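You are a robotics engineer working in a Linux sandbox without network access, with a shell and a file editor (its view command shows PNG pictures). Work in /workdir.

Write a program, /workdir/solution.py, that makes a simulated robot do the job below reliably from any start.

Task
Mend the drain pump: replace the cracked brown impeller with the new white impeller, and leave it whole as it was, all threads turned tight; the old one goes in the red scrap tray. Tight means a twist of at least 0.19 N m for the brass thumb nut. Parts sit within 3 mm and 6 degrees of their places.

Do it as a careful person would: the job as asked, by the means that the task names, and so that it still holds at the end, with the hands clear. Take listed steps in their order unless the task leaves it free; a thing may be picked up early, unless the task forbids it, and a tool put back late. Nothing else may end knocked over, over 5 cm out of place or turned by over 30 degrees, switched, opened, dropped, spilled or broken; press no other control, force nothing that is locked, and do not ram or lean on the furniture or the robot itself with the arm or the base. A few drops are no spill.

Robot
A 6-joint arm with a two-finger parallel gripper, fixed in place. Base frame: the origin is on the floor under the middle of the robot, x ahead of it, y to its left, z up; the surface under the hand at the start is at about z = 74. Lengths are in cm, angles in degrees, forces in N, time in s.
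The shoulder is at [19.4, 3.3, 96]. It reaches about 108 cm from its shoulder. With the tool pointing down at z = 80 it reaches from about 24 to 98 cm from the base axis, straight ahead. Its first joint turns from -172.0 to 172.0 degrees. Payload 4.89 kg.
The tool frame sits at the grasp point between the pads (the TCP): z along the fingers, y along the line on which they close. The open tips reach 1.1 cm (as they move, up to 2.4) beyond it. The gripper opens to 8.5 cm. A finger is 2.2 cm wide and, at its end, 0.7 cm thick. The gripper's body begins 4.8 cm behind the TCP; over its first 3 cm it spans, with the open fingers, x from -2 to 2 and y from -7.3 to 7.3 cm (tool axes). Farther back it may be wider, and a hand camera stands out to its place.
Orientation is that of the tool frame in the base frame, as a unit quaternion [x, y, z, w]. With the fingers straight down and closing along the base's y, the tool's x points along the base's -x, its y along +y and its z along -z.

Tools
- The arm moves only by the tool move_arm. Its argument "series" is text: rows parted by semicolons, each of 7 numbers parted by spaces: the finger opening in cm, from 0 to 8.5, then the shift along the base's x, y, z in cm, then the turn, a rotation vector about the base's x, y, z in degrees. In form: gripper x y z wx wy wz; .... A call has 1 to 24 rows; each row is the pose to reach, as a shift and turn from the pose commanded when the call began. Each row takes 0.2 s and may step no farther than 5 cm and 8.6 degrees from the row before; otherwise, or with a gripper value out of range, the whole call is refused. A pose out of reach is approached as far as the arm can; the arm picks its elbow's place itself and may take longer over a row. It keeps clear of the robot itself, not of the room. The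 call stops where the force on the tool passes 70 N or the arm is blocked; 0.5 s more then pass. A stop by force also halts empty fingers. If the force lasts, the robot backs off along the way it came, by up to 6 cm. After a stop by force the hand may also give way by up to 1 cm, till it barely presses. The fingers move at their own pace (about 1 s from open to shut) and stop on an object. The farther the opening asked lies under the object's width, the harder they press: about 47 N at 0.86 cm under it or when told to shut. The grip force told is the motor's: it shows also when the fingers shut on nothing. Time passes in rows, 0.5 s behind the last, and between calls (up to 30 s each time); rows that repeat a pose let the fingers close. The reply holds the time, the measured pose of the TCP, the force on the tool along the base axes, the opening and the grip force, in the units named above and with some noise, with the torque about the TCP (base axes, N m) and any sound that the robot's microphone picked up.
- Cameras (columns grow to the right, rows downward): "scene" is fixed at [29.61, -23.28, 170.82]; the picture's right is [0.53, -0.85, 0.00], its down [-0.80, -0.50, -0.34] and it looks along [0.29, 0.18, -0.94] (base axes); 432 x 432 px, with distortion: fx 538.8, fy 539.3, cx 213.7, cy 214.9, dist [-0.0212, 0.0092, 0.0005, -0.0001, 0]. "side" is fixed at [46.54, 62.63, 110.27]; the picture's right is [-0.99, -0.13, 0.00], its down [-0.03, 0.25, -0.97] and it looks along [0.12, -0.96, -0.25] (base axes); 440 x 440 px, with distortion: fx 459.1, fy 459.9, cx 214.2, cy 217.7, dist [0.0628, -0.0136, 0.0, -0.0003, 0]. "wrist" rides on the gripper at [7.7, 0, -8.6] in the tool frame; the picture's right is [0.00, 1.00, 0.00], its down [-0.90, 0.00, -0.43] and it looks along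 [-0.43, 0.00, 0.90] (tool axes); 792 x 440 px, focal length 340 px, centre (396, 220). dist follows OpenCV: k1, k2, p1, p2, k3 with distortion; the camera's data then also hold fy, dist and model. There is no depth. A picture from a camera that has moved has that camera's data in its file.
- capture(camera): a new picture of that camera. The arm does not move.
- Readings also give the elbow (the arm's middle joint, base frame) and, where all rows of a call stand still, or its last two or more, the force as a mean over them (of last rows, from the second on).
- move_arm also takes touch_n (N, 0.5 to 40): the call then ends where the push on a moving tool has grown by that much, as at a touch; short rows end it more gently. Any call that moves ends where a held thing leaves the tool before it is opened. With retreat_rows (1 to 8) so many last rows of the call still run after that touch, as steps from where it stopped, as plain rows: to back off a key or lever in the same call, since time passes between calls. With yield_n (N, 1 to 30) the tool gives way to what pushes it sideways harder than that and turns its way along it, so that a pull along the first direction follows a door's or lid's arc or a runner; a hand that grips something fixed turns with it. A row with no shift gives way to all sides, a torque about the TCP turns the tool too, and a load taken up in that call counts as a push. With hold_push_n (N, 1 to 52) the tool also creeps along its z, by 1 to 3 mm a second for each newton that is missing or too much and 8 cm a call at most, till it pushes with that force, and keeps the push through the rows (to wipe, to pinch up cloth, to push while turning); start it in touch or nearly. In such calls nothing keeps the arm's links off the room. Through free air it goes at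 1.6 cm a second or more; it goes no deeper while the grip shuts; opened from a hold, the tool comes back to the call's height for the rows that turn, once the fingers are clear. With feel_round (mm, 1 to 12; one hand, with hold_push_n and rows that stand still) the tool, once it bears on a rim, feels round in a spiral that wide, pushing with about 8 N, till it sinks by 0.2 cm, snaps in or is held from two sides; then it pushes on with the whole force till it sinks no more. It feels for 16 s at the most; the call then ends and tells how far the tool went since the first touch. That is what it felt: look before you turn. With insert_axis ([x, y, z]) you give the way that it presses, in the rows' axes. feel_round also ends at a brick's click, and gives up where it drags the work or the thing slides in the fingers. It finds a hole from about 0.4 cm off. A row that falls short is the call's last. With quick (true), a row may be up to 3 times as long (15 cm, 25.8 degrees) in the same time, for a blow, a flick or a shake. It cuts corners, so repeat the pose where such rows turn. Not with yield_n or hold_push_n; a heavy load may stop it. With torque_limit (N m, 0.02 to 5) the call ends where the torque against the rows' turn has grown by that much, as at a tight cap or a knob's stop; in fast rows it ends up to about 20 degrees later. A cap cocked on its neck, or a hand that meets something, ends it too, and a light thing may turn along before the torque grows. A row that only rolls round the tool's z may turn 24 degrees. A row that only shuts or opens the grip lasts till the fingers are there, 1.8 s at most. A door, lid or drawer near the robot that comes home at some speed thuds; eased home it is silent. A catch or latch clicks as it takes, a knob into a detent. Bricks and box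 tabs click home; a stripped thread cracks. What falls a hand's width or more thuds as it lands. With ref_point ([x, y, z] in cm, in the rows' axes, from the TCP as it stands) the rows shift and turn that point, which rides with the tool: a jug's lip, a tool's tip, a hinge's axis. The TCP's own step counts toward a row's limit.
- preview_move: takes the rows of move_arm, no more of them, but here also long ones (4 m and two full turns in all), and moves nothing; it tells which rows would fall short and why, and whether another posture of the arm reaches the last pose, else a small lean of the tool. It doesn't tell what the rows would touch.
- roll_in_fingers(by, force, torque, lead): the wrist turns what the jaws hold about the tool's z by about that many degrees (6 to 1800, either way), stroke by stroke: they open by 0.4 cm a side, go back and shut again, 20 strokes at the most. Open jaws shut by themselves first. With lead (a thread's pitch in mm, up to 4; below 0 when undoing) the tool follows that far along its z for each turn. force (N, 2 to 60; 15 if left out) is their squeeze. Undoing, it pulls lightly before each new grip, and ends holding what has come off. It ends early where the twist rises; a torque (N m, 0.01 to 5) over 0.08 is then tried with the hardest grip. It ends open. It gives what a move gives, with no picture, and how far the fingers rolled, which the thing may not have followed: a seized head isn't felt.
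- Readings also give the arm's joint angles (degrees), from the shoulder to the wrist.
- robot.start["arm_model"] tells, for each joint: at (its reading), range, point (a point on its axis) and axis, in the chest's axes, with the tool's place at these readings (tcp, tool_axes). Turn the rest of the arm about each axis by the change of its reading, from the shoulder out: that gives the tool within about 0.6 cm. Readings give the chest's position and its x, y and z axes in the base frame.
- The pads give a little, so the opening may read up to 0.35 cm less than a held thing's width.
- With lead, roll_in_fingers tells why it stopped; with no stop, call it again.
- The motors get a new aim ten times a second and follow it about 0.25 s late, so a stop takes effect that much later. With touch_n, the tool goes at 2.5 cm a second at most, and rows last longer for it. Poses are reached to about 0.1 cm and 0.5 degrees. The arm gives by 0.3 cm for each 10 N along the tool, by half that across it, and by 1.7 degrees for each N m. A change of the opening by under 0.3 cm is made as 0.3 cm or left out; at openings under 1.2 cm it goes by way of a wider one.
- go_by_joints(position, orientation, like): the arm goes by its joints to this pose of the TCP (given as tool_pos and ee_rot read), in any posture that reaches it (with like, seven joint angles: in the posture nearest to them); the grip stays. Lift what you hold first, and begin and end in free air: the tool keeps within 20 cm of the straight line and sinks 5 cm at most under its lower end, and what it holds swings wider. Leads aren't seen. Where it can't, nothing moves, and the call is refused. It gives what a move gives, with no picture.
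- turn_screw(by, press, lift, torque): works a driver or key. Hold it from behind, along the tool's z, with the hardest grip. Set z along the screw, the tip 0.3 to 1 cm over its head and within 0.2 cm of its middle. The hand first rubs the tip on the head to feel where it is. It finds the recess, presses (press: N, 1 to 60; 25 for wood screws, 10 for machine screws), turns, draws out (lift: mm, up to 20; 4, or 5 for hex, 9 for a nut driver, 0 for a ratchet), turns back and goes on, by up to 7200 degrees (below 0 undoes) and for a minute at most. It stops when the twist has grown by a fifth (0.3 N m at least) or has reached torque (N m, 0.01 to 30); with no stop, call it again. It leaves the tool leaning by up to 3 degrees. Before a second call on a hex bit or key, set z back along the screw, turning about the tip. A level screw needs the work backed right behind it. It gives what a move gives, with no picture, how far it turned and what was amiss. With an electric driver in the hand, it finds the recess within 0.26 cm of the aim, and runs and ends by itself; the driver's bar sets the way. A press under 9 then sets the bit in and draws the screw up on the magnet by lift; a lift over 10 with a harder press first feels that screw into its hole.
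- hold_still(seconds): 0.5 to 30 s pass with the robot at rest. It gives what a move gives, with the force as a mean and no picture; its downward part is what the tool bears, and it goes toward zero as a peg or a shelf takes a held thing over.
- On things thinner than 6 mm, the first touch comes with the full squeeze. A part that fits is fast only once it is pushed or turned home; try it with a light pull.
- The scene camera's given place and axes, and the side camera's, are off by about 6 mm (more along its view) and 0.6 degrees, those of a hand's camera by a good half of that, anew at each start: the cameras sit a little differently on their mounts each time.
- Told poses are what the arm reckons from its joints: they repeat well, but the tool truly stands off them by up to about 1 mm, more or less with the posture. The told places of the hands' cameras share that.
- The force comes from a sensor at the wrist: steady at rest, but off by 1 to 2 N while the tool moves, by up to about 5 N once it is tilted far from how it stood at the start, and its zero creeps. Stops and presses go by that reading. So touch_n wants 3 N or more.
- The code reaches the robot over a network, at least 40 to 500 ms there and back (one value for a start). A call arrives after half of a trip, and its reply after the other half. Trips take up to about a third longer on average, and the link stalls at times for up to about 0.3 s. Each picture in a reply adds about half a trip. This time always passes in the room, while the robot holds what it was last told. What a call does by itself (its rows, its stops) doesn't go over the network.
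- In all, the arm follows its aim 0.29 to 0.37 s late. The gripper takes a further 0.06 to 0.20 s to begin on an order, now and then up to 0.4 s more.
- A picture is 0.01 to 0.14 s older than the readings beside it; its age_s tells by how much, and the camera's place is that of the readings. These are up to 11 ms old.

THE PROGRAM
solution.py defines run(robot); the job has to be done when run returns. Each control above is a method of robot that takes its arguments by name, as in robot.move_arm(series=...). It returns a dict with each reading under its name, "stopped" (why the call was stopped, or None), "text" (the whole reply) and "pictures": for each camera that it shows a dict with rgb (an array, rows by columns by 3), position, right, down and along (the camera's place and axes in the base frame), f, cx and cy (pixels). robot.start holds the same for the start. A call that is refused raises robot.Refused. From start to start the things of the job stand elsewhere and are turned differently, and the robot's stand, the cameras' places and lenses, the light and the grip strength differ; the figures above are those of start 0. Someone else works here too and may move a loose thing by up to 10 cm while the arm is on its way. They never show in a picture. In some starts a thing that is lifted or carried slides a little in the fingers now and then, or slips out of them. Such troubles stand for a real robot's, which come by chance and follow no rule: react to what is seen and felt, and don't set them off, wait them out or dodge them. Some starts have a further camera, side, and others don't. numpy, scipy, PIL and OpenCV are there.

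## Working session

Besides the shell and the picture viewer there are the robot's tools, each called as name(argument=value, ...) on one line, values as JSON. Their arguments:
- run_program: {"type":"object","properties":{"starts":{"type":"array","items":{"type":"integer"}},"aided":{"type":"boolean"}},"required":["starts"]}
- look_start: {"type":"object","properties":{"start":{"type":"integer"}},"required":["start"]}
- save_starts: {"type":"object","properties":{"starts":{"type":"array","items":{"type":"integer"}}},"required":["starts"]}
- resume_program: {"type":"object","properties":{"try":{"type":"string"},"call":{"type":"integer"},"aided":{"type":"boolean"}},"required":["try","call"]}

Start 0 reads:
time: 0.0
tool_pos: [29.71, -39.58, 105.97]
ee_rot: [-0.001, 1.0, 0.001, -0.002]
force: [0.0, 0.0, -0.1]
moment: [-0.01, 0.0, 0.0]
finger_gap: 8.53
gripper_force: 0.1
joint angles: [-75.9, -5.6, 0.0, 107.5, 101.8, 90.1, -76.0]
elbow: [5.71, 4.19, 138.3]
chest position: [0.0, 0.0, 96.01]
chest axes: [[1.0, 0.0004, 0.0], [-0.0004, 1.0, 0.0], [0.0, 0.0, 1.0]]
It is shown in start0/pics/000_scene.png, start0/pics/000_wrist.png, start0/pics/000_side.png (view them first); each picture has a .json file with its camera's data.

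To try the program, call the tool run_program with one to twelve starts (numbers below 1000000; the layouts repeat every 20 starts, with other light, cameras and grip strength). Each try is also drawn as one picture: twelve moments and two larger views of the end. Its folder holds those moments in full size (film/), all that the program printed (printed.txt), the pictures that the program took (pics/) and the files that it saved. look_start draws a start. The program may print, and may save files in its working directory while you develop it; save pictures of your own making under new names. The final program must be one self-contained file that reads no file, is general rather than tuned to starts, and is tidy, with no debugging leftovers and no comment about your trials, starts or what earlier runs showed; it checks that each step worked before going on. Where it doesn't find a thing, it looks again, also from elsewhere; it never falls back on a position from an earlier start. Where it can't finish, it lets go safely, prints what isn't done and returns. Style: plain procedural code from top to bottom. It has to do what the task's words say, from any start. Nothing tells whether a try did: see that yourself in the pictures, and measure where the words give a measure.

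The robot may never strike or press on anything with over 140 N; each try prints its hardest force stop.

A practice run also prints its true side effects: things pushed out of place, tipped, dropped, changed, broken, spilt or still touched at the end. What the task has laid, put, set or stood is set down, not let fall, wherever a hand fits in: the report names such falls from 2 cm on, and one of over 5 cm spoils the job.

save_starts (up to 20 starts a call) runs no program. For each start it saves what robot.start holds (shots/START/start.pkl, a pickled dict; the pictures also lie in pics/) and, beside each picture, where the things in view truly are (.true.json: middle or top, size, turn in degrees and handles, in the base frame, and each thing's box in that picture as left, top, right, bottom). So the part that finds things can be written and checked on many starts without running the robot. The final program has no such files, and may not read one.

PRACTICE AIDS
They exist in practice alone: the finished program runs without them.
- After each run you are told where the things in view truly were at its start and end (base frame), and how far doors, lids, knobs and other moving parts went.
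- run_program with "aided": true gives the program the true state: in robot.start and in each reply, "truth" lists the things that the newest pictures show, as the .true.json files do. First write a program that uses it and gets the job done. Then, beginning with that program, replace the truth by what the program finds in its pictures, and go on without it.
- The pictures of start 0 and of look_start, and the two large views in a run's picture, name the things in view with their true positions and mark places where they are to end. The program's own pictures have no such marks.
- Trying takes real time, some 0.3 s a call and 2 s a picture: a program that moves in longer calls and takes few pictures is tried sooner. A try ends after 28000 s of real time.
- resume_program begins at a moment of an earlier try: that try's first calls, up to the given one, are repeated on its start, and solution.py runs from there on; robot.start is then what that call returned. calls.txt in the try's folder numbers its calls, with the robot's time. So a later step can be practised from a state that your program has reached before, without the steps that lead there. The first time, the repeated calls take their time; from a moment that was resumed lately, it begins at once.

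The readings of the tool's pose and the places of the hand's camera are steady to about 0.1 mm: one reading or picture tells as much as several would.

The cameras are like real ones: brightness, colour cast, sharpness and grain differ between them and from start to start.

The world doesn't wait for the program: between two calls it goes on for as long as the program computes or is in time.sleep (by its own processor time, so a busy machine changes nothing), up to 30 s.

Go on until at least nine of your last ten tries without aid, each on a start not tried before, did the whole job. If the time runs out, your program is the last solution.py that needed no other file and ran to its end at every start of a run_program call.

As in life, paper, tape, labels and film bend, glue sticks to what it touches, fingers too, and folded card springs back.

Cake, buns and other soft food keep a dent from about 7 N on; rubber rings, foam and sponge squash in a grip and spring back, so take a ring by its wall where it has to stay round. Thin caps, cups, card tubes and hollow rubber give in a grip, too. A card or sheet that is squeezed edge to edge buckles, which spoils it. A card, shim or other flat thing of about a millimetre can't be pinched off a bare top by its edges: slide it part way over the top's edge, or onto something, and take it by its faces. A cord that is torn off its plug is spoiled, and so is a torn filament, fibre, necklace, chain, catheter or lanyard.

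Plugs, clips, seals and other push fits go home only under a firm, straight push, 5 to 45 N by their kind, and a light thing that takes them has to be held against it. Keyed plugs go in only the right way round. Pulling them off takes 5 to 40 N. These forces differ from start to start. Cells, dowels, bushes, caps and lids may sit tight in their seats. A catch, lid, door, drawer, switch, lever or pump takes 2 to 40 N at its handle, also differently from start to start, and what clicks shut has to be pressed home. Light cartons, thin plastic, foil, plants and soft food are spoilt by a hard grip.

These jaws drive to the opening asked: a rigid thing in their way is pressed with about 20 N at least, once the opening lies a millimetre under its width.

```bash
cd /workdir; ls -laR . | head -50; cat start0/pics/*.json; nproc; python3 -c "import numpy, scipy, cv2; print(numpy.__version__, scipy.__version__, cv2.__version__)"
```

```text
.:
total 16
drwxr-xr-x  4 agent agent 4096 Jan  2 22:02 .
drwxr-xr-x 22 root  root  4096 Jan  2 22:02 ..
drwxr-xr-x  2 agent agent 4096 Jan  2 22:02 pics
drwxr-xr-x  3 agent agent 4096 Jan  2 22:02 start0

./pics:
total 8
drwxr-xr-x 2 agent agent 4096 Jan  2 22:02 .
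drwxr-xr-x 4 agent agent 4096 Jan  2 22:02 ..

./start0:
total 12
drwxr-xr-x 3 agent agent 4096 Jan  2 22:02 .
drwxr-xr-x 4 agent agent 4096 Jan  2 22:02 ..
drwxr-xr-x 2 agent agent 4096 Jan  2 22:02 pics

./start0/pics:
total 936
drwxr-xr-x 2 agent agent   4096 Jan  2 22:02 .
drwxr-xr-x 3 agent agent   4096 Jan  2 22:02 ..
-rw-r--r-- 1 agent agent    274 Jan  1  1970 000_scene.json
-rw-r--r-- 1 agent agent 280140 Jan  1  1970 000_scene.png
-rw-r--r-- 1 agent agent    272 Jan  1  1970 000_side.json
-rw-r--r-- 1 agent agent 284756 Jan  1  1970 000_side.png
-rw-r--r-- 1 agent agent    193 Jan  1  1970 000_wrist.json
-rw-r--r-- 1 agent agent 366567 Jan  1  1970 000_wrist.png
{"position": [29.61, -23.28, 170.82], "right": [0.5301, -0.8479, 0.0], "down": [-0.7976, -0.4986, -0.3395], "along": [0.2879, 0.18, -0.9406], "f": 538.8, "cx": 213.7, "cy": 214.9, "fy": 539.3, "dist": [-0.0212, 0.0092, 0.0005, -0.0001, 0], "model": "radial", "age_s": 0.035}{"position": [46.54, 62.63, 110.27], "right": [-0.9917, -0.1288, 0.0], "down": [-0.0328, 0.2527, -0.967], "along": [0.1245, -0.9589, -0.2548], "f": 459.1, "cx": 214.2, "cy": 217.7, "fy": 459.9, "dist": [0.0628, -0.0136, 0.0, -0.0003, 0], "model": "radial", "age_s": 0.025}{"position": [22.05, -39.62, 114.59], "right": [-0.0021, 1.0, 0.001], "down": [0.9037, 0.0015, 0.4281], "along": [0.4281, 0.0017, -0.9037], "f": 340.3, "cx": 396.0, "cy": 220.0, "age_s": 0.042}2
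2.3.5 1.16.1 4.12.0
```

View /workdir/start0/pics/000_scene.png

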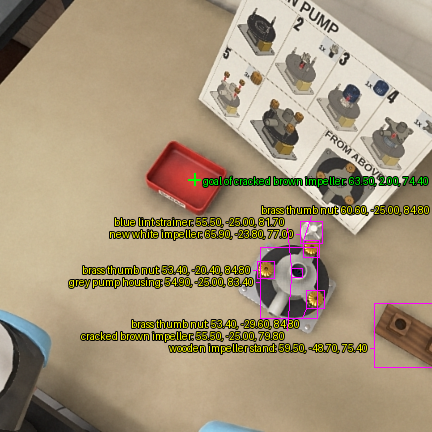

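View /workdir/start0/pics/000_wrist.png

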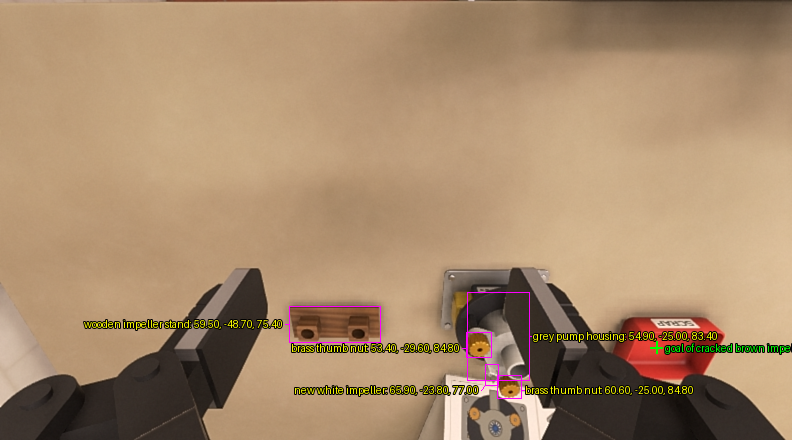

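View /workdir/start0/pics/000_side.png

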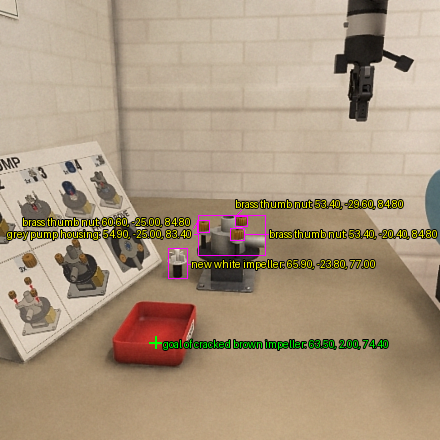

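save_starts(starts=[0,1,2,3,4,5,6,7,8,9,10,11,12,13,14,15,16,17,18,19])

```text
shots/0: start.pkl, pics/000_scene.true.json, pics/000_wrist.true.json, pics/000_side.true.json
shots/1: start.pkl, pics/000_scene.true.json, pics/000_wrist.true.json, pics/000_side.true.json
shots/2: start.pkl, pics/000_scene.true.json, pics/000_wrist.true.json, pics/000_side.true.json
shots/3: start.pkl, pics/000_scene.true.json, pics/000_wrist.true.json, pics/000_side.true.json
shots/4: start.pkl, pics/000_scene.true.json, pics/000_wrist.true.json, pics/000_side.true.json
shots/5: start.pkl, pics/000_scene.true.json, pics/000_wrist.true.json, pics/000_side.true.json
shots/6: start.pkl, pics/000_scene.true.json, pics/000_wrist.true.json, pics/000_side.true.json
shots/7: start.pkl, pics/000_scene.true.json, pics/000_wrist.true.json, pics/000_side.true.json
shots/8: start.pkl, pics/000_scene.true.json, pics/000_wrist.true.json, pics/000_side.true.json
shots/9: start.pkl, pics/000_scene.true.json, pics/000_wrist.true.json, pics/000_side.true.json
shots/10: start.pkl, pics/000_scene.true.json, pics/000_wrist.true.json, pics/000_side.true.json
shots/11: start.pkl, pics/000_scene.true.json, pics/000_wrist.true.json, pics/000_side.true.json
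shots/12: start.pkl, pics/000_scene.true.json, pics/000_wrist.true.json, pics/000_side.true.json
shots/13: start.pkl, pics/000_scene.true.json, pics/000_wrist.true.json, pics/000_side.true.json
shots/14: start.pkl, pics/000_scene.true.json, pics/000_wrist.true.json, pics/000_side.true.json
shots/15: start.pkl, pics/000_scene.true.json, pics/000_wrist.true.json, pics/000_side.true.json
shots/16: start.pkl, pics/000_scene.true.json, pics/000_wrist.true.json, pics/000_side.true.json
shots/17: start.pkl, pics/000_scene.true.json, pics/000_wrist.true.json, pics/000_side.true.json
shots/18: start.pkl, pics/000_scene.true.json, pics/000_wrist.true.json, pics/000_side.true.json
shots/19: start.pkl, pics/000_scene.true.json, pics/000_wrist.true.json, pics/000_side.true.json
```

```bash
cd /workdir; ls shots/0 shots/0/pics; cat shots/0/pics/000_scene.true.json; echo; python3 -c "
import pickle
s=pickle.load(open('shots/0/start.pkl','rb'))
for k,v in s.items():
    if k=='pictures':
        for c,p in v.items(): print(c,{a:(b if a!='rgb' else b.shape) for a,b in p.items()})
    else: print(k,repr(v))
"
```

```text
shots/0:
pics
start.pkl

shots/0/pics:
000_scene.json
000_scene.png
000_scene.true.json
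000_side.json
000_side.png
000_side.true.json
000_wrist.json
000_wrist.png
000_wrist.true.json
{"time_s": 0.0, "things": [{"name": "new white impeller", "centre": [65.9, -23.8, 77.0], "size": [4.0, 4.0, 6.1], "yaw": -25.0, "tilt": 0, "foot_top_z": [74.0, 80.1], "box": [300, 221, 322, 243]}, {"name": "blue lint strainer", "centre": [55.5, -25.0, 81.7], "size": [5.3, 5.3, 3.4], "yaw": -90.0, "tilt": 0, "foot_top_z": [80.0, 83.4], "box": [291, 268, 302, 277]}, {"name": "grey pump housing", "centre": [54.9, -25.0, 83.4], "size": [11.4, 13.5, 6.8], "yaw": -90.0, "tilt": 0, "foot_top_z": [80.0, 86.8], "box": [260, 247, 317, 318]}, {"name": "brass thumb nut", "centre": [60.6, -25.0, 84.8], "size": [2.6, 2.6, 1.6], "yaw": -90.0, "tilt": 0, "foot_top_z": [84.0, 85.6], "box": [303, 240, 319, 257]}, {"name": "brass thumb nut", "centre": [53.4, -20.4, 84.8], "size": [2.6, 2.6, 1.6], "yaw": -90.0, "tilt": 0, "foot_top_z": [84.0, 85.6], "box": [257, 261, 274, 278]}, {"name": "brass thumb nut", "centre": [53.4, -29.6, 84.8], "size": [2.6, 2.6, 1.6], "yaw": -90.0, "tilt": 0, "foot_top_z": [84.0, 85.6], "box": [306, 290, 324, 308]}, {"name": "cracked brown impeller", "centre": [55.5, -25.0, 79.8], "size": [4.0, 4.0, 6.1], "yaw": -90.0, "tilt": 0, "foot_top_z": [76.8, 82.9], "box": [291, 268, 302, 277]}, {"name": "scrap", "top": [63.5, 2.0, 74.4], "size": [12.4, 9.4], "yaw": -90.0}, {"name": "wooden impeller stand", "centre": [59.5, -48.7, 75.4], "size": [13.5, 6.0, 2.8], "yaw": -90.0, "tilt": 0, "foot_top_z": [74.0, 76.8], "box": [374, 303, 434, 367]}]}
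stopped None
text 'time: 0.0\ntool_pos: [29.71, -39.58, 105.97]\nee_rot: [-0.001, 1.0, 0.001, -0.002]\nforce: [0.0, 0.0, -0.1]\nmoment: [-0.01, 0.0, 0.0]\nfinger_gap: 8.53\ngripper_force: 0.1\njoint angles: [-75.9, -5.6, 0.0, 107.5, 101.8, 90.1, -76.0]\nelbow: [5.71, 4.19, 138.3]\nchest position: [0.0, 0.0, 96.01]\nchest axes: [[1.0, 0.0004, 0.0], [-0.0004, 1.0, 0.0], [0.0, 0.0, 1.0]]'
time 0.0
tool_pos [29.71, -39.58, 105.97]
ee_rot [-0.001, 1.0, 0.001, -0.002]
force [0.0, 0.0, -0.1]
moment [-0.01, 0.0, 0.0]
finger_gap 8.53
gripper_force 0.1
joint angles [-75.9, -5.6, 0.0, 107.5, 101.8, 90.1, -76.0]
elbow [5.71, 4.19, 138.3]
chest position [0.0, 0.0, 96.01]
chest axes [[1.0, 0.0004, 0.0], [-0.0004, 1.0, 0.0], [0.0, 0.0, 1.0]]
scene {'position': array([ 29.61, -23.28, 170.82]), 'right': array([ 0.5301, -0.8479,  0.    ]), 'down': array([-0.7976, -0.4986, -0.3395]), 'along': array([ 0.2879,  0.18  , -0.9406]), 'f': 538.8, 'cx': 213.7, 'cy': 214.9, 'fy': 539.3, 'dist': array([-0.0212,  0.0092,  0.0005, -0.0001,  0.    ]), 'model': 'radial', 'age_s': 0.035, 'rgb': (432, 432, 3)}
wrist {'position': array([ 22.05, -39.62, 114.59]), 'right': array([-0.0021,  1.    ,  0.001 ]), 'down': array([0.9037, 0.0015, 0.4281]), 'along': array([ 0.4281,  0.0017, -0.9037]), 'f': 340.3, 'cx': 396.0, 'cy': 220.0, 'age_s': 0.042, 'rgb': (440, 792, 3)}
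side {'position': array([ 46.54,  62.63, 110.27]), 'right': array([-0.9917, -0.1288,  0.    ]), 'down': array([-0.0328,  0.2527, -0.967 ]), 'along': array([ 0.1245, -0.9589, -0.2548]), 'f': 459.1, 'cx': 214.2, 'cy': 217.7, 'fy': 459.9, 'dist': array([ 0.0628, -0.0136,  0.    , -0.0003,  0.    ]), 'model': 'radial', 'age_s': 0.025, 'rgb': (440, 440, 3)}
arm_model {'at': [-75.9, -5.58, 0.0, 107.49, 101.79, 90.13, -75.99], 'range': [[-170.0, 170.0], [-95.0, 112.0], [0.0, 0.0], [2.0, 164.0], [-66.0, 273.0], [-170.0, 170.0], [-175.0, 175.0]], 'point': [[6.0, 0.0, 0.0], [19.38, 3.36, 0.0], [19.38, 3.36, 0.0], [5.67, 4.18, 42.3], [15.02, -33.02, 34.21], [27.34, -29.93, 34.21], [29.75, -39.61, 24.18]], 'axis': [[0.0, 0.0, 1.0], [0.9699, 0.2437, 0.0], [0.0, 0.0, 0.0], [0.9699, 0.2437, 0.0], [-0.9699, -0.2437, 0.0], [-0.2437, 0.9699, 0.0022], [-0.0027, 0.0015, -1.0]], 'slides': [False, False, False, False, False, False, False], 'tcp': [29.71, -39.59, 9.98], 'tool_axes': [[-1.0, -0.0016, 0.0027], [-0.0016, 1.0, 0.0015], [-0.0027, 0.0015, -1.0]]}
```

```bash
cd /workdir; cat > mont.py <<'E'
import pickle,numpy as np,cv2
from PIL import Image
for cam,cols in (('scene',4),('wrist',2),('side',4)):
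    ims=[]
    for i in range(20):
        s=pickle.load(open(f'shots/{i}/start.pkl','rb'))
        if cam not in s['pictures']: print('no',cam,i); continue
        im=s['pictures'][cam]['rgb'].copy()
        print(cam,i,im.shape, s['pictures'][cam]['position'], s['pictures'][cam]['f'])
        c=np.zeros((440,792 if cam=='wrist' else 440,3),np.uint8)
        sc=min(c.shape[0]/im.shape[0],c.shape[1]/im.shape[1])
        im=cv2.resize(im,None,fx=sc,fy=sc)
        c[:im.shape[0],:im.shape[1]]=im[:c.shape[0],:c.shape[1]]
        cv2.putText(c,str(i),(5,25),0,0.9,(0,255,0),2)
        ims.append(c)
    n=cols*3
    for j in range(0,len(ims),n):
        g=ims[j:j+n]
        while len(g)%cols: g.append(np.zeros_like(g[0]))
        Image.fromarray(np.vstack([np.hstack(g[r:r+cols]) for r in range(0,len(g),cols)])).save(f'/tmp/m_{cam}_{j//n}.png')
E
python3 mont.py
```

```text
scene 0 (432, 432, 3) [ 29.61 -23.28 170.82] 538.8
scene 1 (432, 432, 3) [ 46.63  11.83 177.13] 526.6
scene 2 (432, 432, 3) [ 58.64  16.53 178.03] 416.2
scene 3 (432, 432, 3) [ 44.1   34.29 175.43] 369.2
scene 4 (432, 432, 3) [ 53.25 -12.47 177.73] 523.7
scene 5 (432, 432, 3) [ 41.24 -15.68 176.71] 451.3
scene 6 (432, 432, 3) [ 40.29   4.23 179.7 ] 524.9
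scene 7 (432, 432, 3) [ 23.59  34.04 174.75] 380.1
scene 8 (432, 432, 3) [ 34.36   1.01 174.56] 541.4
scene 9 (432, 432, 3) [ 48.09   3.38 183.81] 474.9
scene 10 (432, 432, 3) [ 41.58  17.17 174.08] 499.2
scene 11 (432, 432, 3) [ 55.2   16.85 170.64] 438.8
scene 12 (432, 432, 3) [ 28.91 -41.98 171.31] 566.6
scene 13 (432, 432, 3) [ 30.78  32.6  177.55] 411.5
scene 14 (432, 432, 3) [ 42.    -5.86 174.1 ] 566.6
scene 15 (432, 432, 3) [ 38.97  32.92 178.43] 354.6
scene 16 (432, 432, 3) [ 41.15  15.9  181.58] 511.8
scene 17 (432, 432, 3) [ 62.14 -24.27 211.03] 566.6
scene 18 (432, 432, 3) [ 33.85  14.13 211.82] 566.6
scene 19 (432, 432, 3) [ 20.65  22.62 176.96] 401.8
wrist 0 (440, 792, 3) [ 22.05 -39.62 114.59] 340.3
wrist 1 (440, 792, 3) [ 14.25  53.73 115.3 ] 340.3
wrist 2 (440, 792, 3) [ 40.38  22.4  122.8 ] 340.3
wrist 3 (440, 792, 3) [-19.09  54.89 121.96] 340.3
wrist 4 (440, 792, 3) [ 41.56 -20.75 114.5 ] 340.3
wrist 5 (440, 792, 3) [ 44.27   4.53 117.18] 340.3
wrist 6 (440, 792, 3) [ 12.69  40.62 119.12] 340.3
wrist 7 (440, 792, 3) [ 48.07  -5.01 116.81] 340.3
wrist 8 (440, 792, 3) [ 13.61  37.66 118.4 ] 340.3
wrist 9 (440, 792, 3) [ 32.25 -21.04 122.59] 340.3
wrist 10 (440, 792, 3) [ 55.57   9.76 121.25] 340.3
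wrist 11 (440, 792, 3) [ 28.91  32.92 123.52] 340.3
wrist 12 (440, 792, 3) [ 47.72 -17.9  115.49] 340.3
wrist 13 (440, 792, 3) [ 12.52  38.09 117.86] 340.3
wrist 14 (440, 792, 3) [ 51.33 -20.95 113.09] 340.3
wrist 15 (440, 792, 3) [ -0.63  51.78 121.52] 340.3
wrist 16 (440, 792, 3) [ 33.16 -16.15 118.32] 340.3
wrist 17 (440, 792, 3) [ 45.16   3.04 123.09] 340.3
wrist 18 (440, 792, 3) [ 10.74  41.71 118.68] 340.3
wrist 19 (440, 792, 3) [ 52.02  24.52 116.93] 340.3
side 0 (440, 440, 3) [ 46.54  62.63 110.27] 459.1
side 1 (440, 440, 3) [ 89.51 -34.24 124.15] 436.0
side 2 (440, 440, 3) [ 86.54 -47.93 124.91] 453.4
side 3 (440, 440, 3) [ 75.83  -4.45 128.09] 554.9
side 4 (440, 440, 3) [ 68.77 -63.64 124.98] 464.5
side 5 (440, 440, 3) [ 22.27 -82.92 117.05] 432.7
side 6 (440, 440, 3) [-32.79  33.24 111.25] 548.7
side 7 (440, 440, 3) [-15.2   78.84 115.99] 488.5
side 8 (440, 440, 3) [ 73.55 -51.09 124.78] 446.4
side 9 (440, 440, 3) [-58.09  64.94 127.88] 593.8
side 10 (440, 440, 3) [-22.68  30.78 113.39] 510.6
side 11 (440, 440, 3) [ 83.16 -34.61 119.63] 483.2
side 12 (440, 440, 3) [  8.56 -83.43 122.47] 473.7
side 13 (440, 440, 3) [ 82.47 -46.58 122.31] 438.8
side 14 (440, 440, 3) [ 67.1  -62.16 126.38] 524.8
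side 15 (440, 440, 3) [ 83.41 -10.63 128.04] 515.9
side 16 (440, 440, 3) [ 84.8  -63.82 119.86] 373.4
side 17 (440, 440, 3) [-51.28  57.88 134.05] 593.8
side 18 (440, 440, 3) [ 97.48 -36.04 115.89] 438.1
side 19 (440, 440, 3) [-78.44  13.48 141.18] 593.8
```

View /tmp/m_scene_0.png

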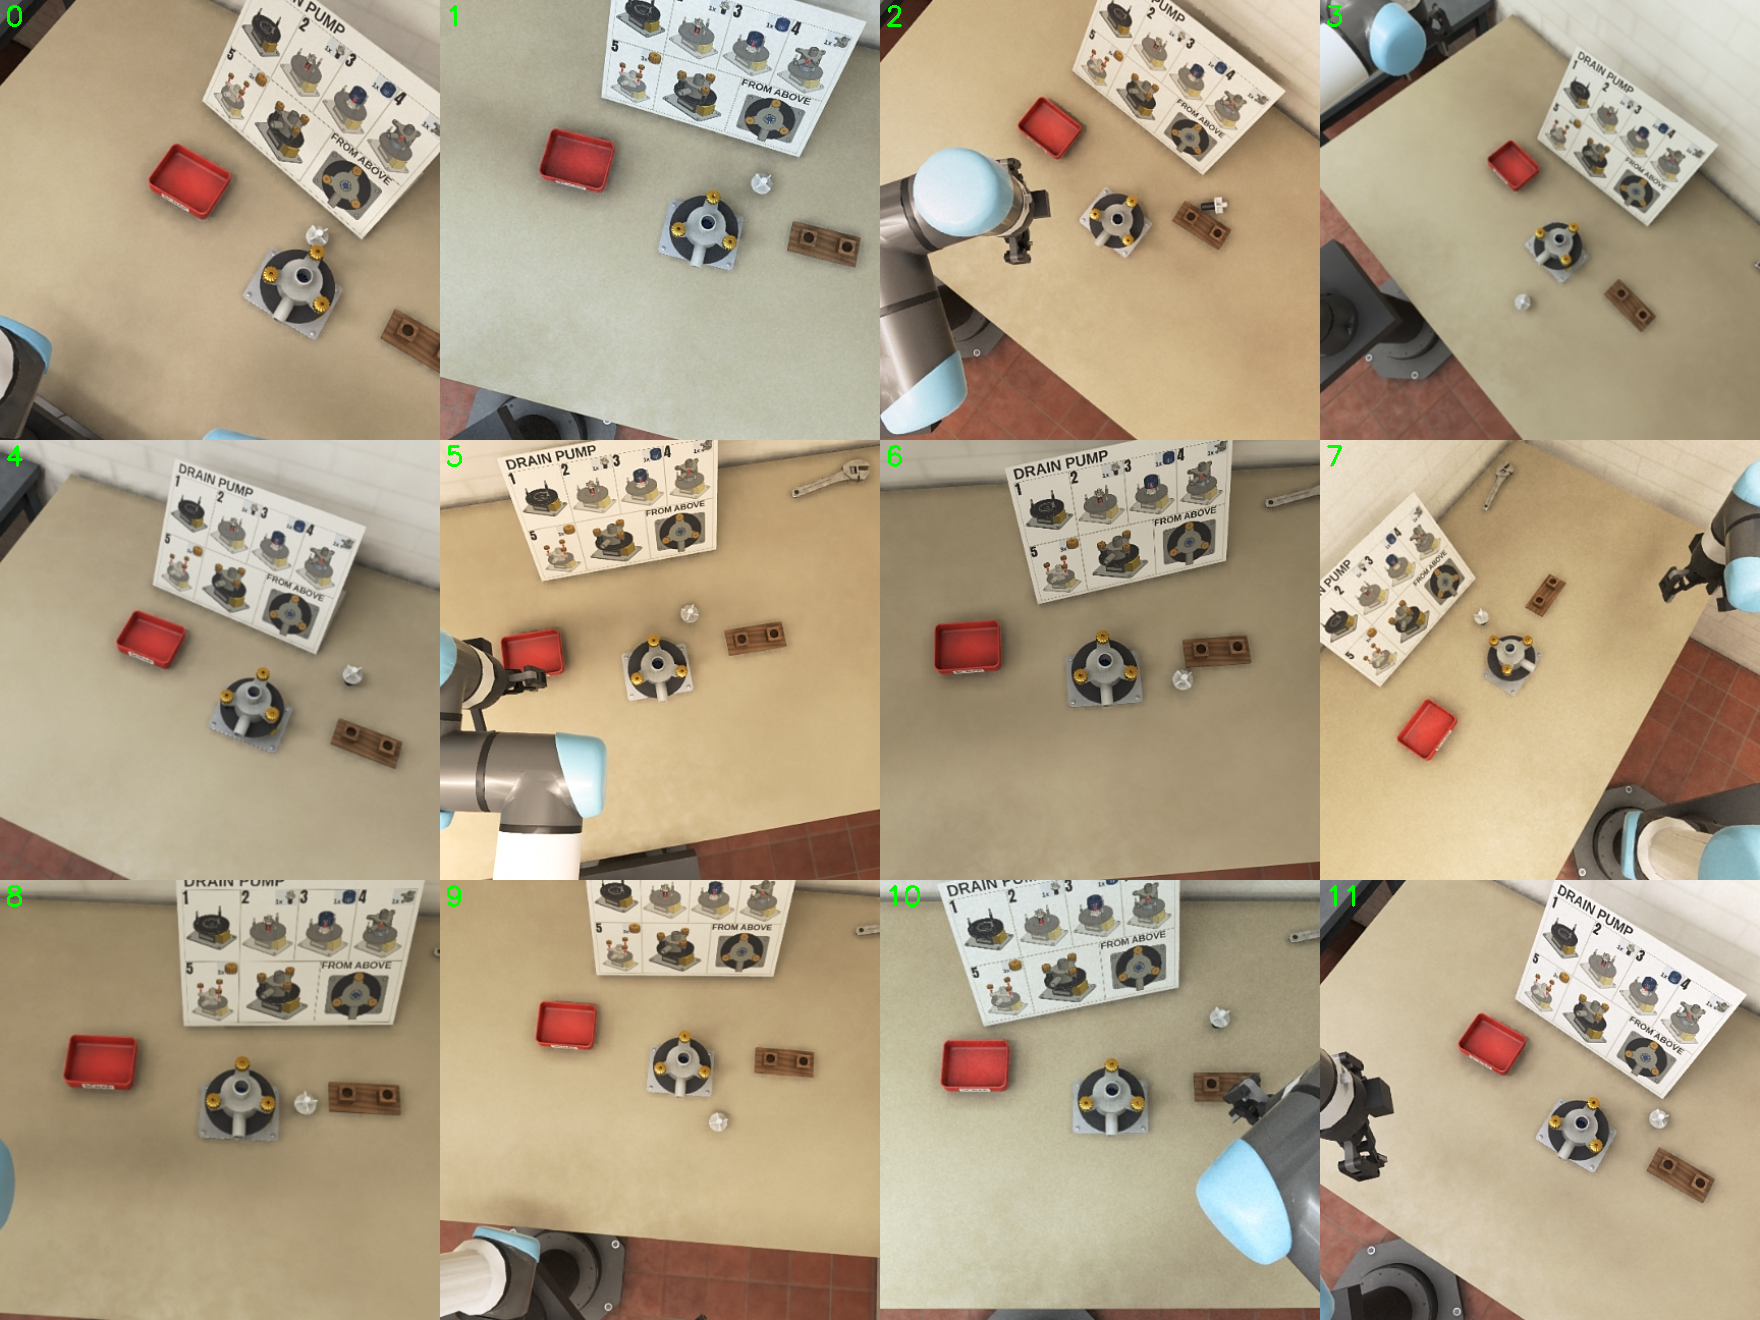

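View /tmp/m_scene_1.png

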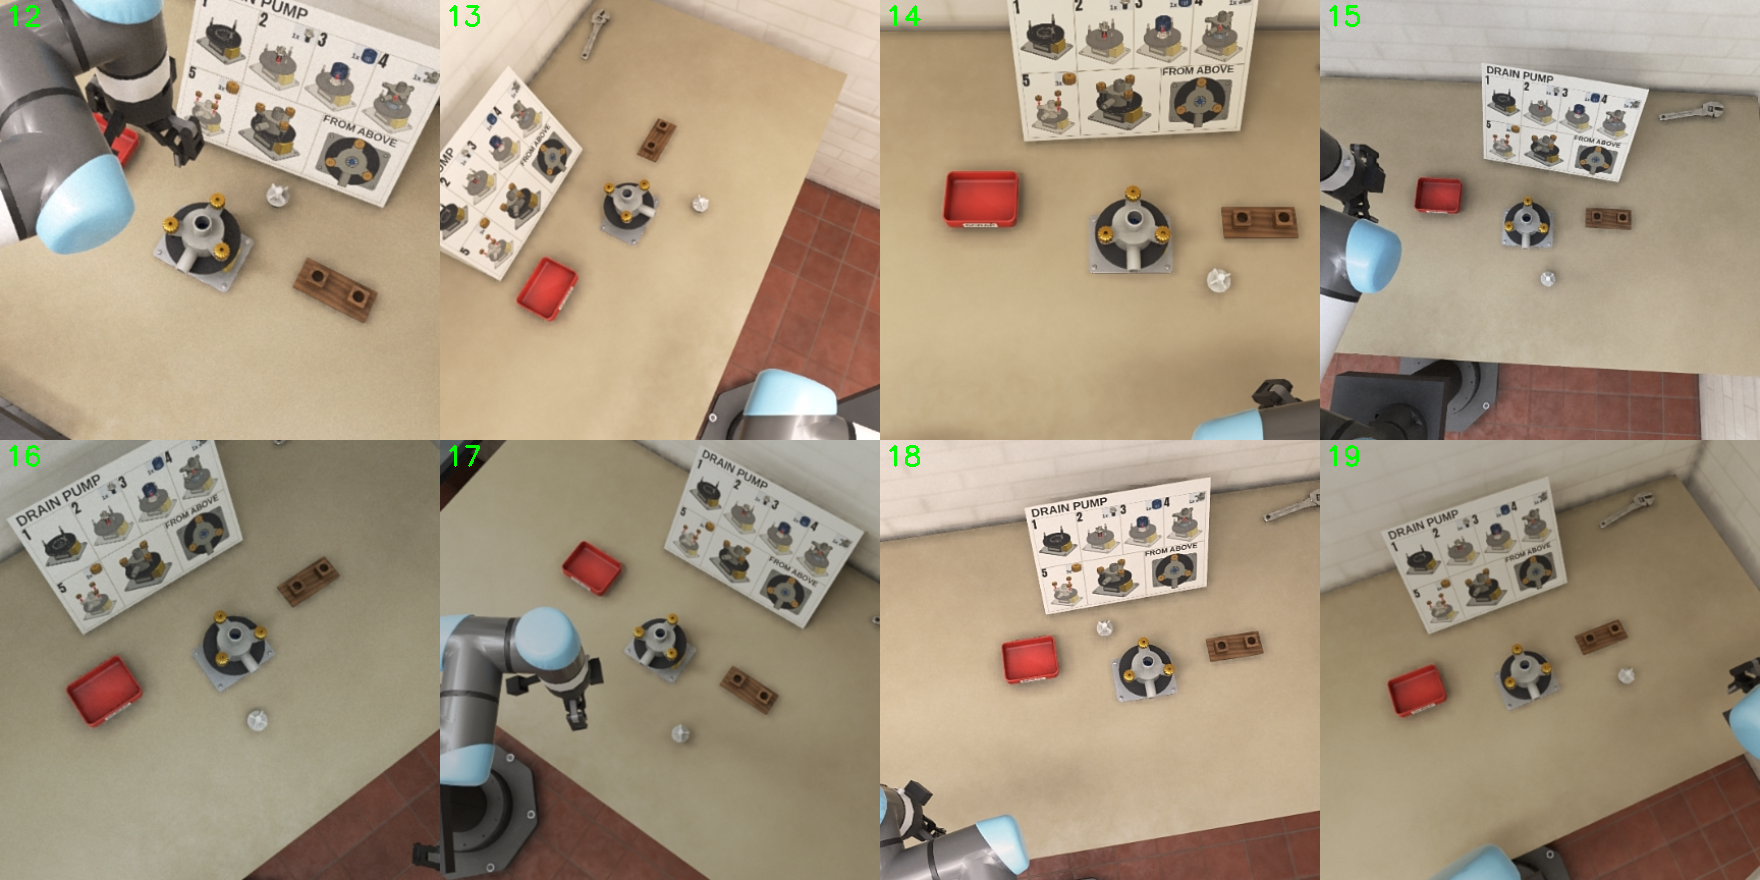

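```bash
cd /workdir; python3 -c "
import json,pickle,numpy as np
for i in range(20):
    s=pickle.load(open(f'shots/{i}/start.pkl','rb'))
    T={}
    for c in ('scene','wrist','side'):
        for t in json.load(open(f'shots/{i}/pics/000_{c}.true.json'))['things']:
            T[(t['name'],tuple(t.get('centre',t.get('top'))))]=t
    print(i,s['tool_pos'],s['ee_rot'],s['joint angles'])
    for k in sorted(T):
        t=T[k]; print('   ',k[0][:22],k[1],t['size'],t['yaw'],t.get('foot_top_z'))
" | head -120
```

```text
0 [29.71, -39.58, 105.97] [-0.001, 1.0, 0.001, -0.002] [-75.9, -5.6, 0.0, 107.5, 101.8, 90.1, -76.0]
    blue lint strainer (55.5, -25.0, 81.7) [5.3, 5.3, 3.4] -90.0 [80.0, 83.4]
    brass thumb nut (53.4, -29.6, 84.8) [2.6, 2.6, 1.6] -90.0 [84.0, 85.6]
    brass thumb nut (53.4, -20.4, 84.8) [2.6, 2.6, 1.6] -90.0 [84.0, 85.6]
    brass thumb nut (60.6, -25.0, 84.8) [2.6, 2.6, 1.6] -90.0 [84.0, 85.6]
    cracked brown impeller (55.5, -25.0, 79.8) [4.0, 4.0, 6.1] -90.0 [76.8, 82.9]
    grey pump housing (54.9, -25.0, 83.4) [11.4, 13.5, 6.8] -90.0 [80.0, 86.8]
    new white impeller (65.9, -23.8, 77.0) [4.0, 4.0, 6.1] -25.0 [74.0, 80.1]
    scrap (63.5, 2.0, 74.4) [12.4, 9.4] -90.0 None
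    wooden impeller stand (59.5, -48.7, 75.4) [13.5, 6.0, 2.8] -90.0 [74.0, 76.8]
1 [21.95, 53.75, 106.7] [0.0, 1.0, 0.0, 0.0] [59.7, 8.0, 0.0, 92.5, 100.5, 90.0, 59.7]
    blue lint strainer (64.0, 21.6, 81.7) [5.3, 5.3, 3.4] -45.0 [80.0, 83.4]
    brass thumb nut (59.2, 23.3, 84.8) [2.6, 2.6, 1.6] -45.0 [84.0, 85.6]
    brass thumb nut (65.7, 16.8, 84.8) [2.6, 2.6, 1.6] -45.0 [84.0, 85.6]
    brass thumb nut (67.6, 25.2, 84.8) [2.6, 2.6, 1.6] -45.0 [84.0, 85.6]
    cracked brown impeller (64.0, 21.6, 79.8) [4.0, 4.0, 6.1] -45.0 [76.8, 82.9]
    grey pump housing (63.6, 21.1, 83.4) [11.4, 13.5, 6.8] -45.0 [80.0, 86.8]
    new white impeller (78.7, 23.7, 77.0) [4.0, 4.0, 6.1] -81.0 [74.0, 80.1]
    red scrap tray (50.6, 46.3, 75.7) [13.0, 10.0, 3.5] -45.0 [74.0, 77.5]
    scrap (50.6, 46.3, 74.4) [12.4, 9.4] -45.0 None
2 [48.08, 22.41, 114.22] [0.0, 1.0, 0.0, 0.0] [11.7, -4.6, 0.0, 94.6, 89.9, 90.0, 11.7]
    blue lint strainer (64.0, 21.6, 81.7) [5.3, 5.3, 3.4] -45.0 [80.0, 83.4]
    brass thumb nut (59.2, 23.3, 84.8) [2.6, 2.6, 1.6] -45.0 [84.0, 85.6]
    brass thumb nut (65.7, 16.8, 84.8) [2.6, 2.6, 1.6] -45.0 [84.0, 85.6]
    brass thumb nut (67.6, 25.2, 84.8) [2.6, 2.6, 1.6] -45.0 [84.0, 85.6]
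    cracked brown impeller (64.0, 21.6, 79.8) [4.0, 4.0, 6.1] -45.0 [76.8, 82.9]
    grey pump housing (63.6, 21.1, 83.4) [11.4, 13.5, 6.8] -45.0 [80.0, 86.8]
    new white impeller (88.2, 22.7, 75.8) [4.0, 4.0, 6.1] -149.0 [72.6, 78.9]
    scrap (50.6, 46.3, 74.4) [12.4, 9.4] -45.0 None
3 [-11.38, 54.92, 113.35] [0.0, 1.0, 0.0, 0.0] [94.1, 9.2, 0.0, 81.3, 90.6, 90.0, 94.1]
    blue lint strainer (30.0, 55.5, 81.7) [5.3, 5.3, 3.4] 0.0 [80.0, 83.4]
    brass thumb nut (25.4, 53.3, 84.8) [2.6, 2.6, 1.6] 0.0 [84.0, 85.6]
    brass thumb nut (30.0, 60.6, 84.8) [2.6, 2.6, 1.6] 0.0 [84.0, 85.6]
    brass thumb nut (34.6, 53.3, 84.8) [2.6, 2.6, 1.6] 0.0 [84.0, 85.6]
    grey pump housing (30.0, 54.9, 83.4) [11.4, 13.5, 6.8] 0.0 [80.0, 86.8]
    new white impeller (34.3, 39.0, 77.0) [4.0, 4.0, 6.1] -68.0 [74.0, 80.1]
    red scrap tray (3.0, 63.5, 75.7) [13.0, 10.0, 3.5] 0.0 [74.0, 77.5]
    scrap (3.0, 63.5, 74.4) [12.4, 9.4] 0.0 None
4 [49.25, -20.72, 105.9] [0.0, 1.0, -0.001, 0.0] [-41.8, -3.1, 0.0, 105.3, 102.3, 90.0, -41.8]
    blue lint strainer (74.6, 25.1, 81.7) [5.3, 5.3, 3.4] -45.0 [80.0, 83.4]
    brass thumb nut (69.8, 26.8, 84.8) [2.6, 2.6, 1.6] -45.0 [84.0, 85.6]
    brass thumb nut (76.3, 20.3, 84.8) [2.6, 2.6, 1.6] -45.0 [84.0, 85.6]
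    brass thumb nut (78.2, 28.7, 84.8) [2.6, 2.6, 1.6] -45.0 [84.0, 85.6]
    grey pump housing (74.2, 24.7, 83.4) [11.4, 13.5, 6.8] -45.0 [80.0, 86.8]
    new white impeller (97.6, 24.7, 77.0) [4.0, 4.0, 6.1] -169.0 [74.0, 80.1]
    scrap (61.2, 49.9, 74.4) [12.4, 9.4] -45.0 None
5 [51.99, 4.54, 108.62] [0.0, 1.0, 0.0, 0.001] [-11.3, -6.2, 0.0, 104.2, 98.1, 90.0, -11.3]
    blue lint strainer (55.5, -20.0, 81.7) [5.3, 5.3, 3.4] -90.0 [80.0, 83.4]
    brass thumb nut (53.4, -24.6, 84.8) [2.6, 2.6, 1.6] -90.0 [84.0, 85.6]
    brass thumb nut (53.4, -15.4, 84.8) [2.6, 2.6, 1.6] -90.0 [84.0, 85.6]
    brass thumb nut (60.6, -20.0, 84.8) [2.6, 2.6, 1.6] -90.0 [84.0, 85.6]
    cracked brown impeller (55.5, -20.0, 79.8) [4.0, 4.0, 6.1] -90.0 [76.8, 82.9]
    grey pump housing (54.9, -20.0, 83.4) [11.4, 13.5, 6.8] -90.0 [80.0, 86.8]
    new white impeller (66.9, -29.3, 77.0) [4.0, 4.0, 6.1] 148.0 [74.0, 80.1]
    red scrap tray (63.5, 7.0, 75.7) [13.0, 10.0, 3.5] -90.0 [74.0, 77.5]
    scrap (63.5, 7.0, 74.4) [12.4, 9.4] -90.0 None
6 [20.39, 40.66, 110.5] [0.0, 1.0, 0.0, 0.0] [52.4, -11.0, 0.0, 105.4, 94.4, 90.0, 52.3]
    blue lint strainer (64.0, 21.6, 81.7) [5.3, 5.3, 3.4] -45.0 [80.0, 83.4]
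    brass thumb nut (59.2, 23.3, 84.8) [2.6, 2.6, 1.6] -45.0 [84.0, 85.6]
    brass thumb nut (65.7, 16.8, 84.8) [2.6, 2.6, 1.6] -45.0 [84.0, 85.6]
    brass thumb nut (67.6, 25.2, 84.8) [2.6, 2.6, 1.6] -45.0 [84.0, 85.6]
    grey pump housing (63.6, 21.1, 83.4) [11.4, 13.5, 6.8] -45.0 [80.0, 86.8]
    new white impeller (73.2, 9.0, 77.0) [4.0, 4.0, 6.1] -10.0 [74.0, 80.1]
    scrap (50.6, 46.3, 74.4) [12.4, 9.4] -45.0 None
7 [55.78, -4.99, 108.2] [0.0, 1.0, 0.0, 0.0] [-21.3, -0.7, 0.0, 99.7, 99.0, 90.0, -21.3]
    brass thumb nut (55.7, 33.9, 84.8) [2.6, 2.6, 1.6] -45.0 [84.0, 85.6]
    brass thumb nut (62.2, 27.4, 84.8) [2.6, 2.6, 1.6] -45.0 [84.0, 85.6]
    brass thumb nut (64.1, 35.8, 84.8) [2.6, 2.6, 1.6] -45.0 [84.0, 85.6]
    grey pump housing (60.1, 31.8, 83.4) [11.4, 13.5, 6.8] -45.0 [80.0, 86.8]
    new white impeller (75.2, 38.1, 77.0) [4.0, 4.0, 6.1] -99.0 [74.0, 80.1]
    scrap (47.0, 56.9, 74.4) [12.4, 9.4] -45.0 None
8 [21.29, 37.71, 109.81] [-0.001, 1.0, 0.0, -0.001] [48.7, -14.5, 0.0, 109.1, 94.5, 90.0, 48.6]
    blue lint strainer (60.5, 25.1, 81.7) [5.3, 5.3, 3.4] -45.0 [80.0, 83.4]
    brass thumb nut (55.7, 26.8, 84.8) [2.6, 2.6, 1.6] -45.0 [84.0, 85.6]
    brass thumb nut (62.2, 20.3, 84.8) [2.6, 2.6, 1.6] -45.0 [84.0, 85.6]
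    brass thumb nut (64.1, 28.7, 84.8) [2.6, 2.6, 1.6] -45.0 [84.0, 85.6]
    grey pump housing (60.1, 24.7, 83.4) [11.4, 13.5, 6.8] -45.0 [80.0, 86.8]
    new white impeller (69.7, 17.3, 77.0) [4.0, 4.0, 6.1] 143.0 [74.0, 80.1]
    red scrap tray (47.0, 49.9, 75.7) [13.0, 10.0, 3.5] -45.0 [74.0, 77.5]
    scrap (47.0, 49.9, 74.4) [12.4, 9.4] -45.0 None
9 [39.95, -21.01, 113.99] [0.0, 1.0, 0.0, 0.0] [-51.4, -15.8, 0.0, 103.9, 88.1, 90.0, -51.4]
    blue lint strainer (67.5, 18.0, 81.7) [5.3, 5.3, 3.4] -45.0 [80.0, 83.4]
    brass thumb nut (62.7, 19.8, 84.8) [2.6, 2.6, 1.6] -45.0 [84.0, 85.6]
    brass thumb nut (69.3, 13.2, 84.8) [2.6, 2.6, 1.6] -45.0 [84.0, 85.6]
    brass thumb nut (71.1, 21.6, 84.8) [2.6, 2.6, 1.6] -45.0 [84.0, 85.6]
    cracked brown impeller (67.5, 18.0, 79.8) [4.0, 4.0, 6.1] -45.0 [76.8, 82.9]
    grey pump housing (67.1, 17.6, 83.4) [11.4, 13.5, 6.8] -45.0 [80.0, 86.8]
    new white impeller (65.8, 3.5, 77.0) [4.0, 4.0, 6.1] -28.0 [74.0, 80.1]
    scrap (54.1, 42.8, 74.4) [12.4, 9.4] -45.0 None
10 [63.3, 9.79, 112.69] [0.0, 1.0, 0.0, 0.0] [-3.6, 10.0, 0.0, 81.5, 91.4, 90.0, -3.6]
    blue lint strainer (60.5, 32.2, 81.7) [5.3, 5.3, 3.4] -45.0 [80.0, 83.4]
    brass thumb nut (55.7, 33.9, 84.8) [2.6, 2.6, 1.6] -45.0 [84.0, 85.6]
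    brass thumb nut (62.2, 27.4, 84.8) [2.6, 2.6, 1.6] -45.0 [84.0, 85.6]
    brass thumb nut (64.1, 35.8, 84.8) [2.6, 2.6, 1.6] -45.0 [84.0, 85.6]
    cracked brown impeller (60.5, 32.2, 79.8) [4.0, 4.0, 6.1] -45.0 [76.8, 82.9]
    grey pump housing (60.1, 31.8, 83.4) [11.4, 13.5, 6.8] -45.0 [80.0, 86.8]
    new white impeller (88.8, 28.9, 77.0) [4.0, 4.0, 6.1] 73.0 [74.0, 80.1]
    scrap (47.0, 56.9, 74.4) [12.4, 9.4] -45.0 None
    wooden impeller stand (80.1, 18.2, 75.4) [13.5, 6.0, 2.8] -45.0 [74.0, 76.8]
11 [36.64, 32.94, 114.95] [-0.001, 1.0, 0.0, 0.0] [29.8, -8.5, 0.0, 96.8, 88.4, 90.0, 29.7]
    blue lint strainer (67.5, 32.2, 81.7) [5.3, 5.3, 3.4] -45.0 [80.0, 83.4]
    brass thumb nut (62.7, 33.9, 84.8) [2.6, 2.6, 1.6] -45.0 [84.0, 85.6]
    brass thumb nut (69.3, 27.4, 84.8) [2.6, 2.6, 1.6] -45.0 [84.0, 85.6]
    brass thumb nut (71.1, 35.8, 84.8) [2.6, 2.6, 1.6] -45.0 [84.0, 85.6]
    cracked brown impeller (67.5, 32.2, 79.8) [4.0, 4.0, 6.1] -45.0 [76.8, 82.9]
    grey pump housing (67.1, 31.8, 83.4) [11.4, 13.5, 6.8] -45.0 [80.0, 86.8]
    new white impeller (85.3, 30.7, 77.0) [4.0, 4.0, 6.1] -88.0 [74.0, 80.1]
    scrap (54.1, 56.9, 74.4) [12.4, 9.4] -45.0 None
12 [55.41, -17.87, 106.89] [-0.001, 1.0, 0.0, 0.0] [-34.7, 3.1, 0.0, 97.7, 100.8, 90.0, -34.7]
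    blue lint strainer (55.5, -25.0, 81.7) [5.3, 5.3, 3.4] -90.0 [80.0, 83.4]
    brass thumb nut (53.4, -29.6, 84.8) [2.6, 2.6, 1.6] -90.0 [84.0, 85.6]
    brass thumb nut (53.4, -20.4, 84.8) [2.6, 2.6, 1.6] -90.0 [84.0, 85.6]
    brass thumb nut (60.6, -25.0, 84.8) [2.6, 2.6, 1.6] -90.0 [84.0, 85.6]
    cracked brown impeller (55.5, -25.0, 79.8) [4.0, 4.0, 6.1] -90.0 [76.8, 82.9]
    grey pump housing (54.9, -25.0, 83.4) [11.4, 13.5, 6.8] -90.0 [80.0, 86.8]
    leaflet (85.3, -28.4, 87.3) [42.0, 19.3, 26.5] -85.0 [74.0, 100.5]
    new white impeller (69.4, -32.5, 77.0) [4.0, 4.0, 6.1] 150.0 [74.0, 80.1]
    red scrap tray (63.5, 2.0, 75.7) [13.0, 10.0, 3.5] -90.0 [74.0, 77.5]
    scrap (63.5, 2.0, 74.4) [12.4, 9.4] -90.0 None
    wooden impeller stand (59.5, -48.7, 75.4) [13.5, 6.0, 2.8] -90.0 [74.0, 76.8]
```

```bash
cd /workdir; python3 -c "
import json,pickle,numpy as np
for i in range(20):
    s=pickle.load(open(f'shots/{i}/start.pkl','rb'))
    T={}
    for c in ('scene','wrist','side'):
        for t in json.load(open(f'shots/{i}/pics/000_{c}.true.json'))['things']:
            T[(t['name'],tuple(t.get('centre',t.get('top'))))]=t
    h=[t for t in T.values() if t['name'].startswith('grey')][0]
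    nuts=np.array([t['centre'] for t in T.values() if t['name'].startswith('brass')])
    a=np.radians(h['yaw']); R=np.array([[np.cos(a),-np.sin(a)],[np.sin(a),np.cos(a)]])
    c=np.array(h['centre'][:2])+R@[0,0.6]
    out=f'{i} tool {s[\"tool_pos\"]} c {c.round(1)} yaw {h[\"yaw\"]} '
    for t in T.values():
        if t['name'][:4] in('new ','wood','leaf','scra') or t['name'][:4] not in ('new ','wood','leaf','scra','bras','grey','blue','crac','red '):
            p=np.array(t.get('centre',t.get('top')))
            out+=f'| {t[\"name\"][:6]} {(R.T@(p[:2]-c)).round(1)} y{t[\"yaw\"]-h[\"yaw\"]:.0f} '
            if t['name'][:3]=='new': out+=f'tilt {t[\"tilt\"]} r={np.hypot(*p[:2]):.0f} '
    print(out)
"
python3 - <<'E'
import pickle,numpy as np,cv2,json
from PIL import Image
ims=[]
for i in range(20):
    s=pickle.load(open(f'/workdir/shots/{i}/start.pkl','rb'))
    for c in ('side',):
        T=json.load(open(f'/workdir/shots/{i}/pics/000_{c}.true.json'))['things']
        h=[t for t in T if t['name'].startswith('grey')]
        if not h: continue
        b=h[0]['box']; cx,cy=(b[0]+b[2])//2,(b[1]+b[3])//2+10
        im=np.pad(s['pictures'][c]['rgb'],((100,100),(100,100),(0,0)))[cy+100-55:cy+100+55,cx+100-80:cx+100+80]
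        ims.append(cv2.resize(im,None,fx=3,fy=3,interpolation=cv2.INTER_CUBIC))
ims=ims[:12]
Image.fromarray(np.vstack([np.hstack(ims[r:r+4]) for r in range(0,12,4)])).save('/tmp/a.png')
E
```

```text
0 tool [29.71, -39.58, 105.97] c [ 55.5 -25. ] yaw -90.0 | new wh [-1.2 10.4] y65 tilt 0 r=70 | scrap [-27.   8.] y0 | wooden [23.7  4. ] y0 
1 tool [21.95, 53.75, 106.7] c [64.  21.5] yaw -45.0 | new wh [ 8.8 11.9] y-36 tilt 0 r=82 | scrap [-27.   8.] y0 
2 tool [48.08, 22.41, 114.22] c [64.  21.5] yaw -45.0 | new wh [16.3 17.9] y-104 tilt 72 r=91 | scrap [-27.   8.] y0 
3 tool [-11.38, 54.92, 113.35] c [30.  55.5] yaw 0.0 | new wh [  4.3 -16.5] y-68 tilt 0 r=52 | scrap [-27.   8.] y0 
4 tool [49.25, -20.72, 105.9] c [74.6 25.1] yaw -45.0 | new wh [16.5 15.9] y-124 tilt 0 r=101 | scrap [-27.   8.] y0 
5 tool [51.99, 4.54, 108.62] c [ 55.5 -20. ] yaw -90.0 | new wh [ 9.3 11.4] y238 tilt 0 r=73 | scrap [-27.   8.] y0 
6 tool [20.39, 40.66, 110.5] c [64.  21.5] yaw -45.0 | new wh [15.3 -2.4] y35 tilt 0 r=74 | scrap [-27.   8.] y0 
7 tool [55.78, -4.99, 108.2] c [60.5 32.2] yaw -45.0 | new wh [ 6.2 14.5] y-54 tilt 0 r=84 | scrap [-27.    7.9] y0 
8 tool [21.29, 37.71, 109.81] c [60.5 25.1] yaw -45.0 | new wh [12.  1.] y188 tilt 0 r=72 | scrap [-27.1   8. ] y0 
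9 tool [39.95, -21.01, 113.99] c [67.5 18. ] yaw -45.0 | new wh [  9.1 -11.5] y17 tilt 0 r=66 | scrap [-27.   8.] y0 
10 tool [63.3, 9.79, 112.69] c [60.5 32.2] yaw -45.0 | new wh [22.3 17.6] y118 tilt 0 r=93 | scrap [-27.    7.9] y0 | wooden [23.8  3.9] y0 
11 tool [36.64, 32.94, 114.95] c [67.5 32.2] yaw -45.0 | new wh [13.6 11.5] y-43 tilt 0 r=91 | scrap [-26.9   8. ] y0 
12 tool [55.41, -17.87, 106.89] c [ 55.5 -25. ] yaw -90.0 | new wh [ 7.5 13.9] y240 tilt 0 r=77 | scrap [-27.   8.] y0 | leafle [ 3.4 29.8] y5 | wooden [23.7  4. ] y0 
13 tool [20.21, 38.14, 109.27] c [74.6 25.1] yaw -45.0 | new wh [  9.5 -15.8] y41 tilt 0 r=71 | scrap [-27.   8.] y0 
14 tool [59.02, -20.94, 104.5] c [71.1 14.5] yaw -45.0 | new wh [14.7 -8. ] y26 tilt 0 r=76 | scrap [-27.    7.9] y0 
15 tool [7.09, 51.81, 112.92] c [35.  55.5] yaw 0.0 | new wh [  6.6 -14.9] y-137 tilt 0 r=58 | scrap [-27.   8.] y0 
16 tool [40.88, -16.13, 109.74] c [74.6 18. ] yaw -45.0 | new wh [ -4.9 -15.2] y206 tilt 0 r=61 | scrap [-27.   8.] y0 
17 tool [52.88, 3.06, 114.51] c [71.1 21.5] yaw -45.0 | new wh [ 16.1 -15.2] y214 tilt 0 r=72 | scrap [-27.1   8. ] y0 
18 tool [18.42, 41.75, 110.1] c [71.1 28.6] yaw -45.0 | new wh [-7.8 12.7] y44 tilt 0 r=86 | scrap [-27.1   8. ] y0 
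19 tool [59.72, 24.54, 108.33] c [30.  55.5] yaw 0.0 | new wh [23.9 -9.5] y-66 tilt 0 r=71 | scrap [-27.   8.] y0 
```

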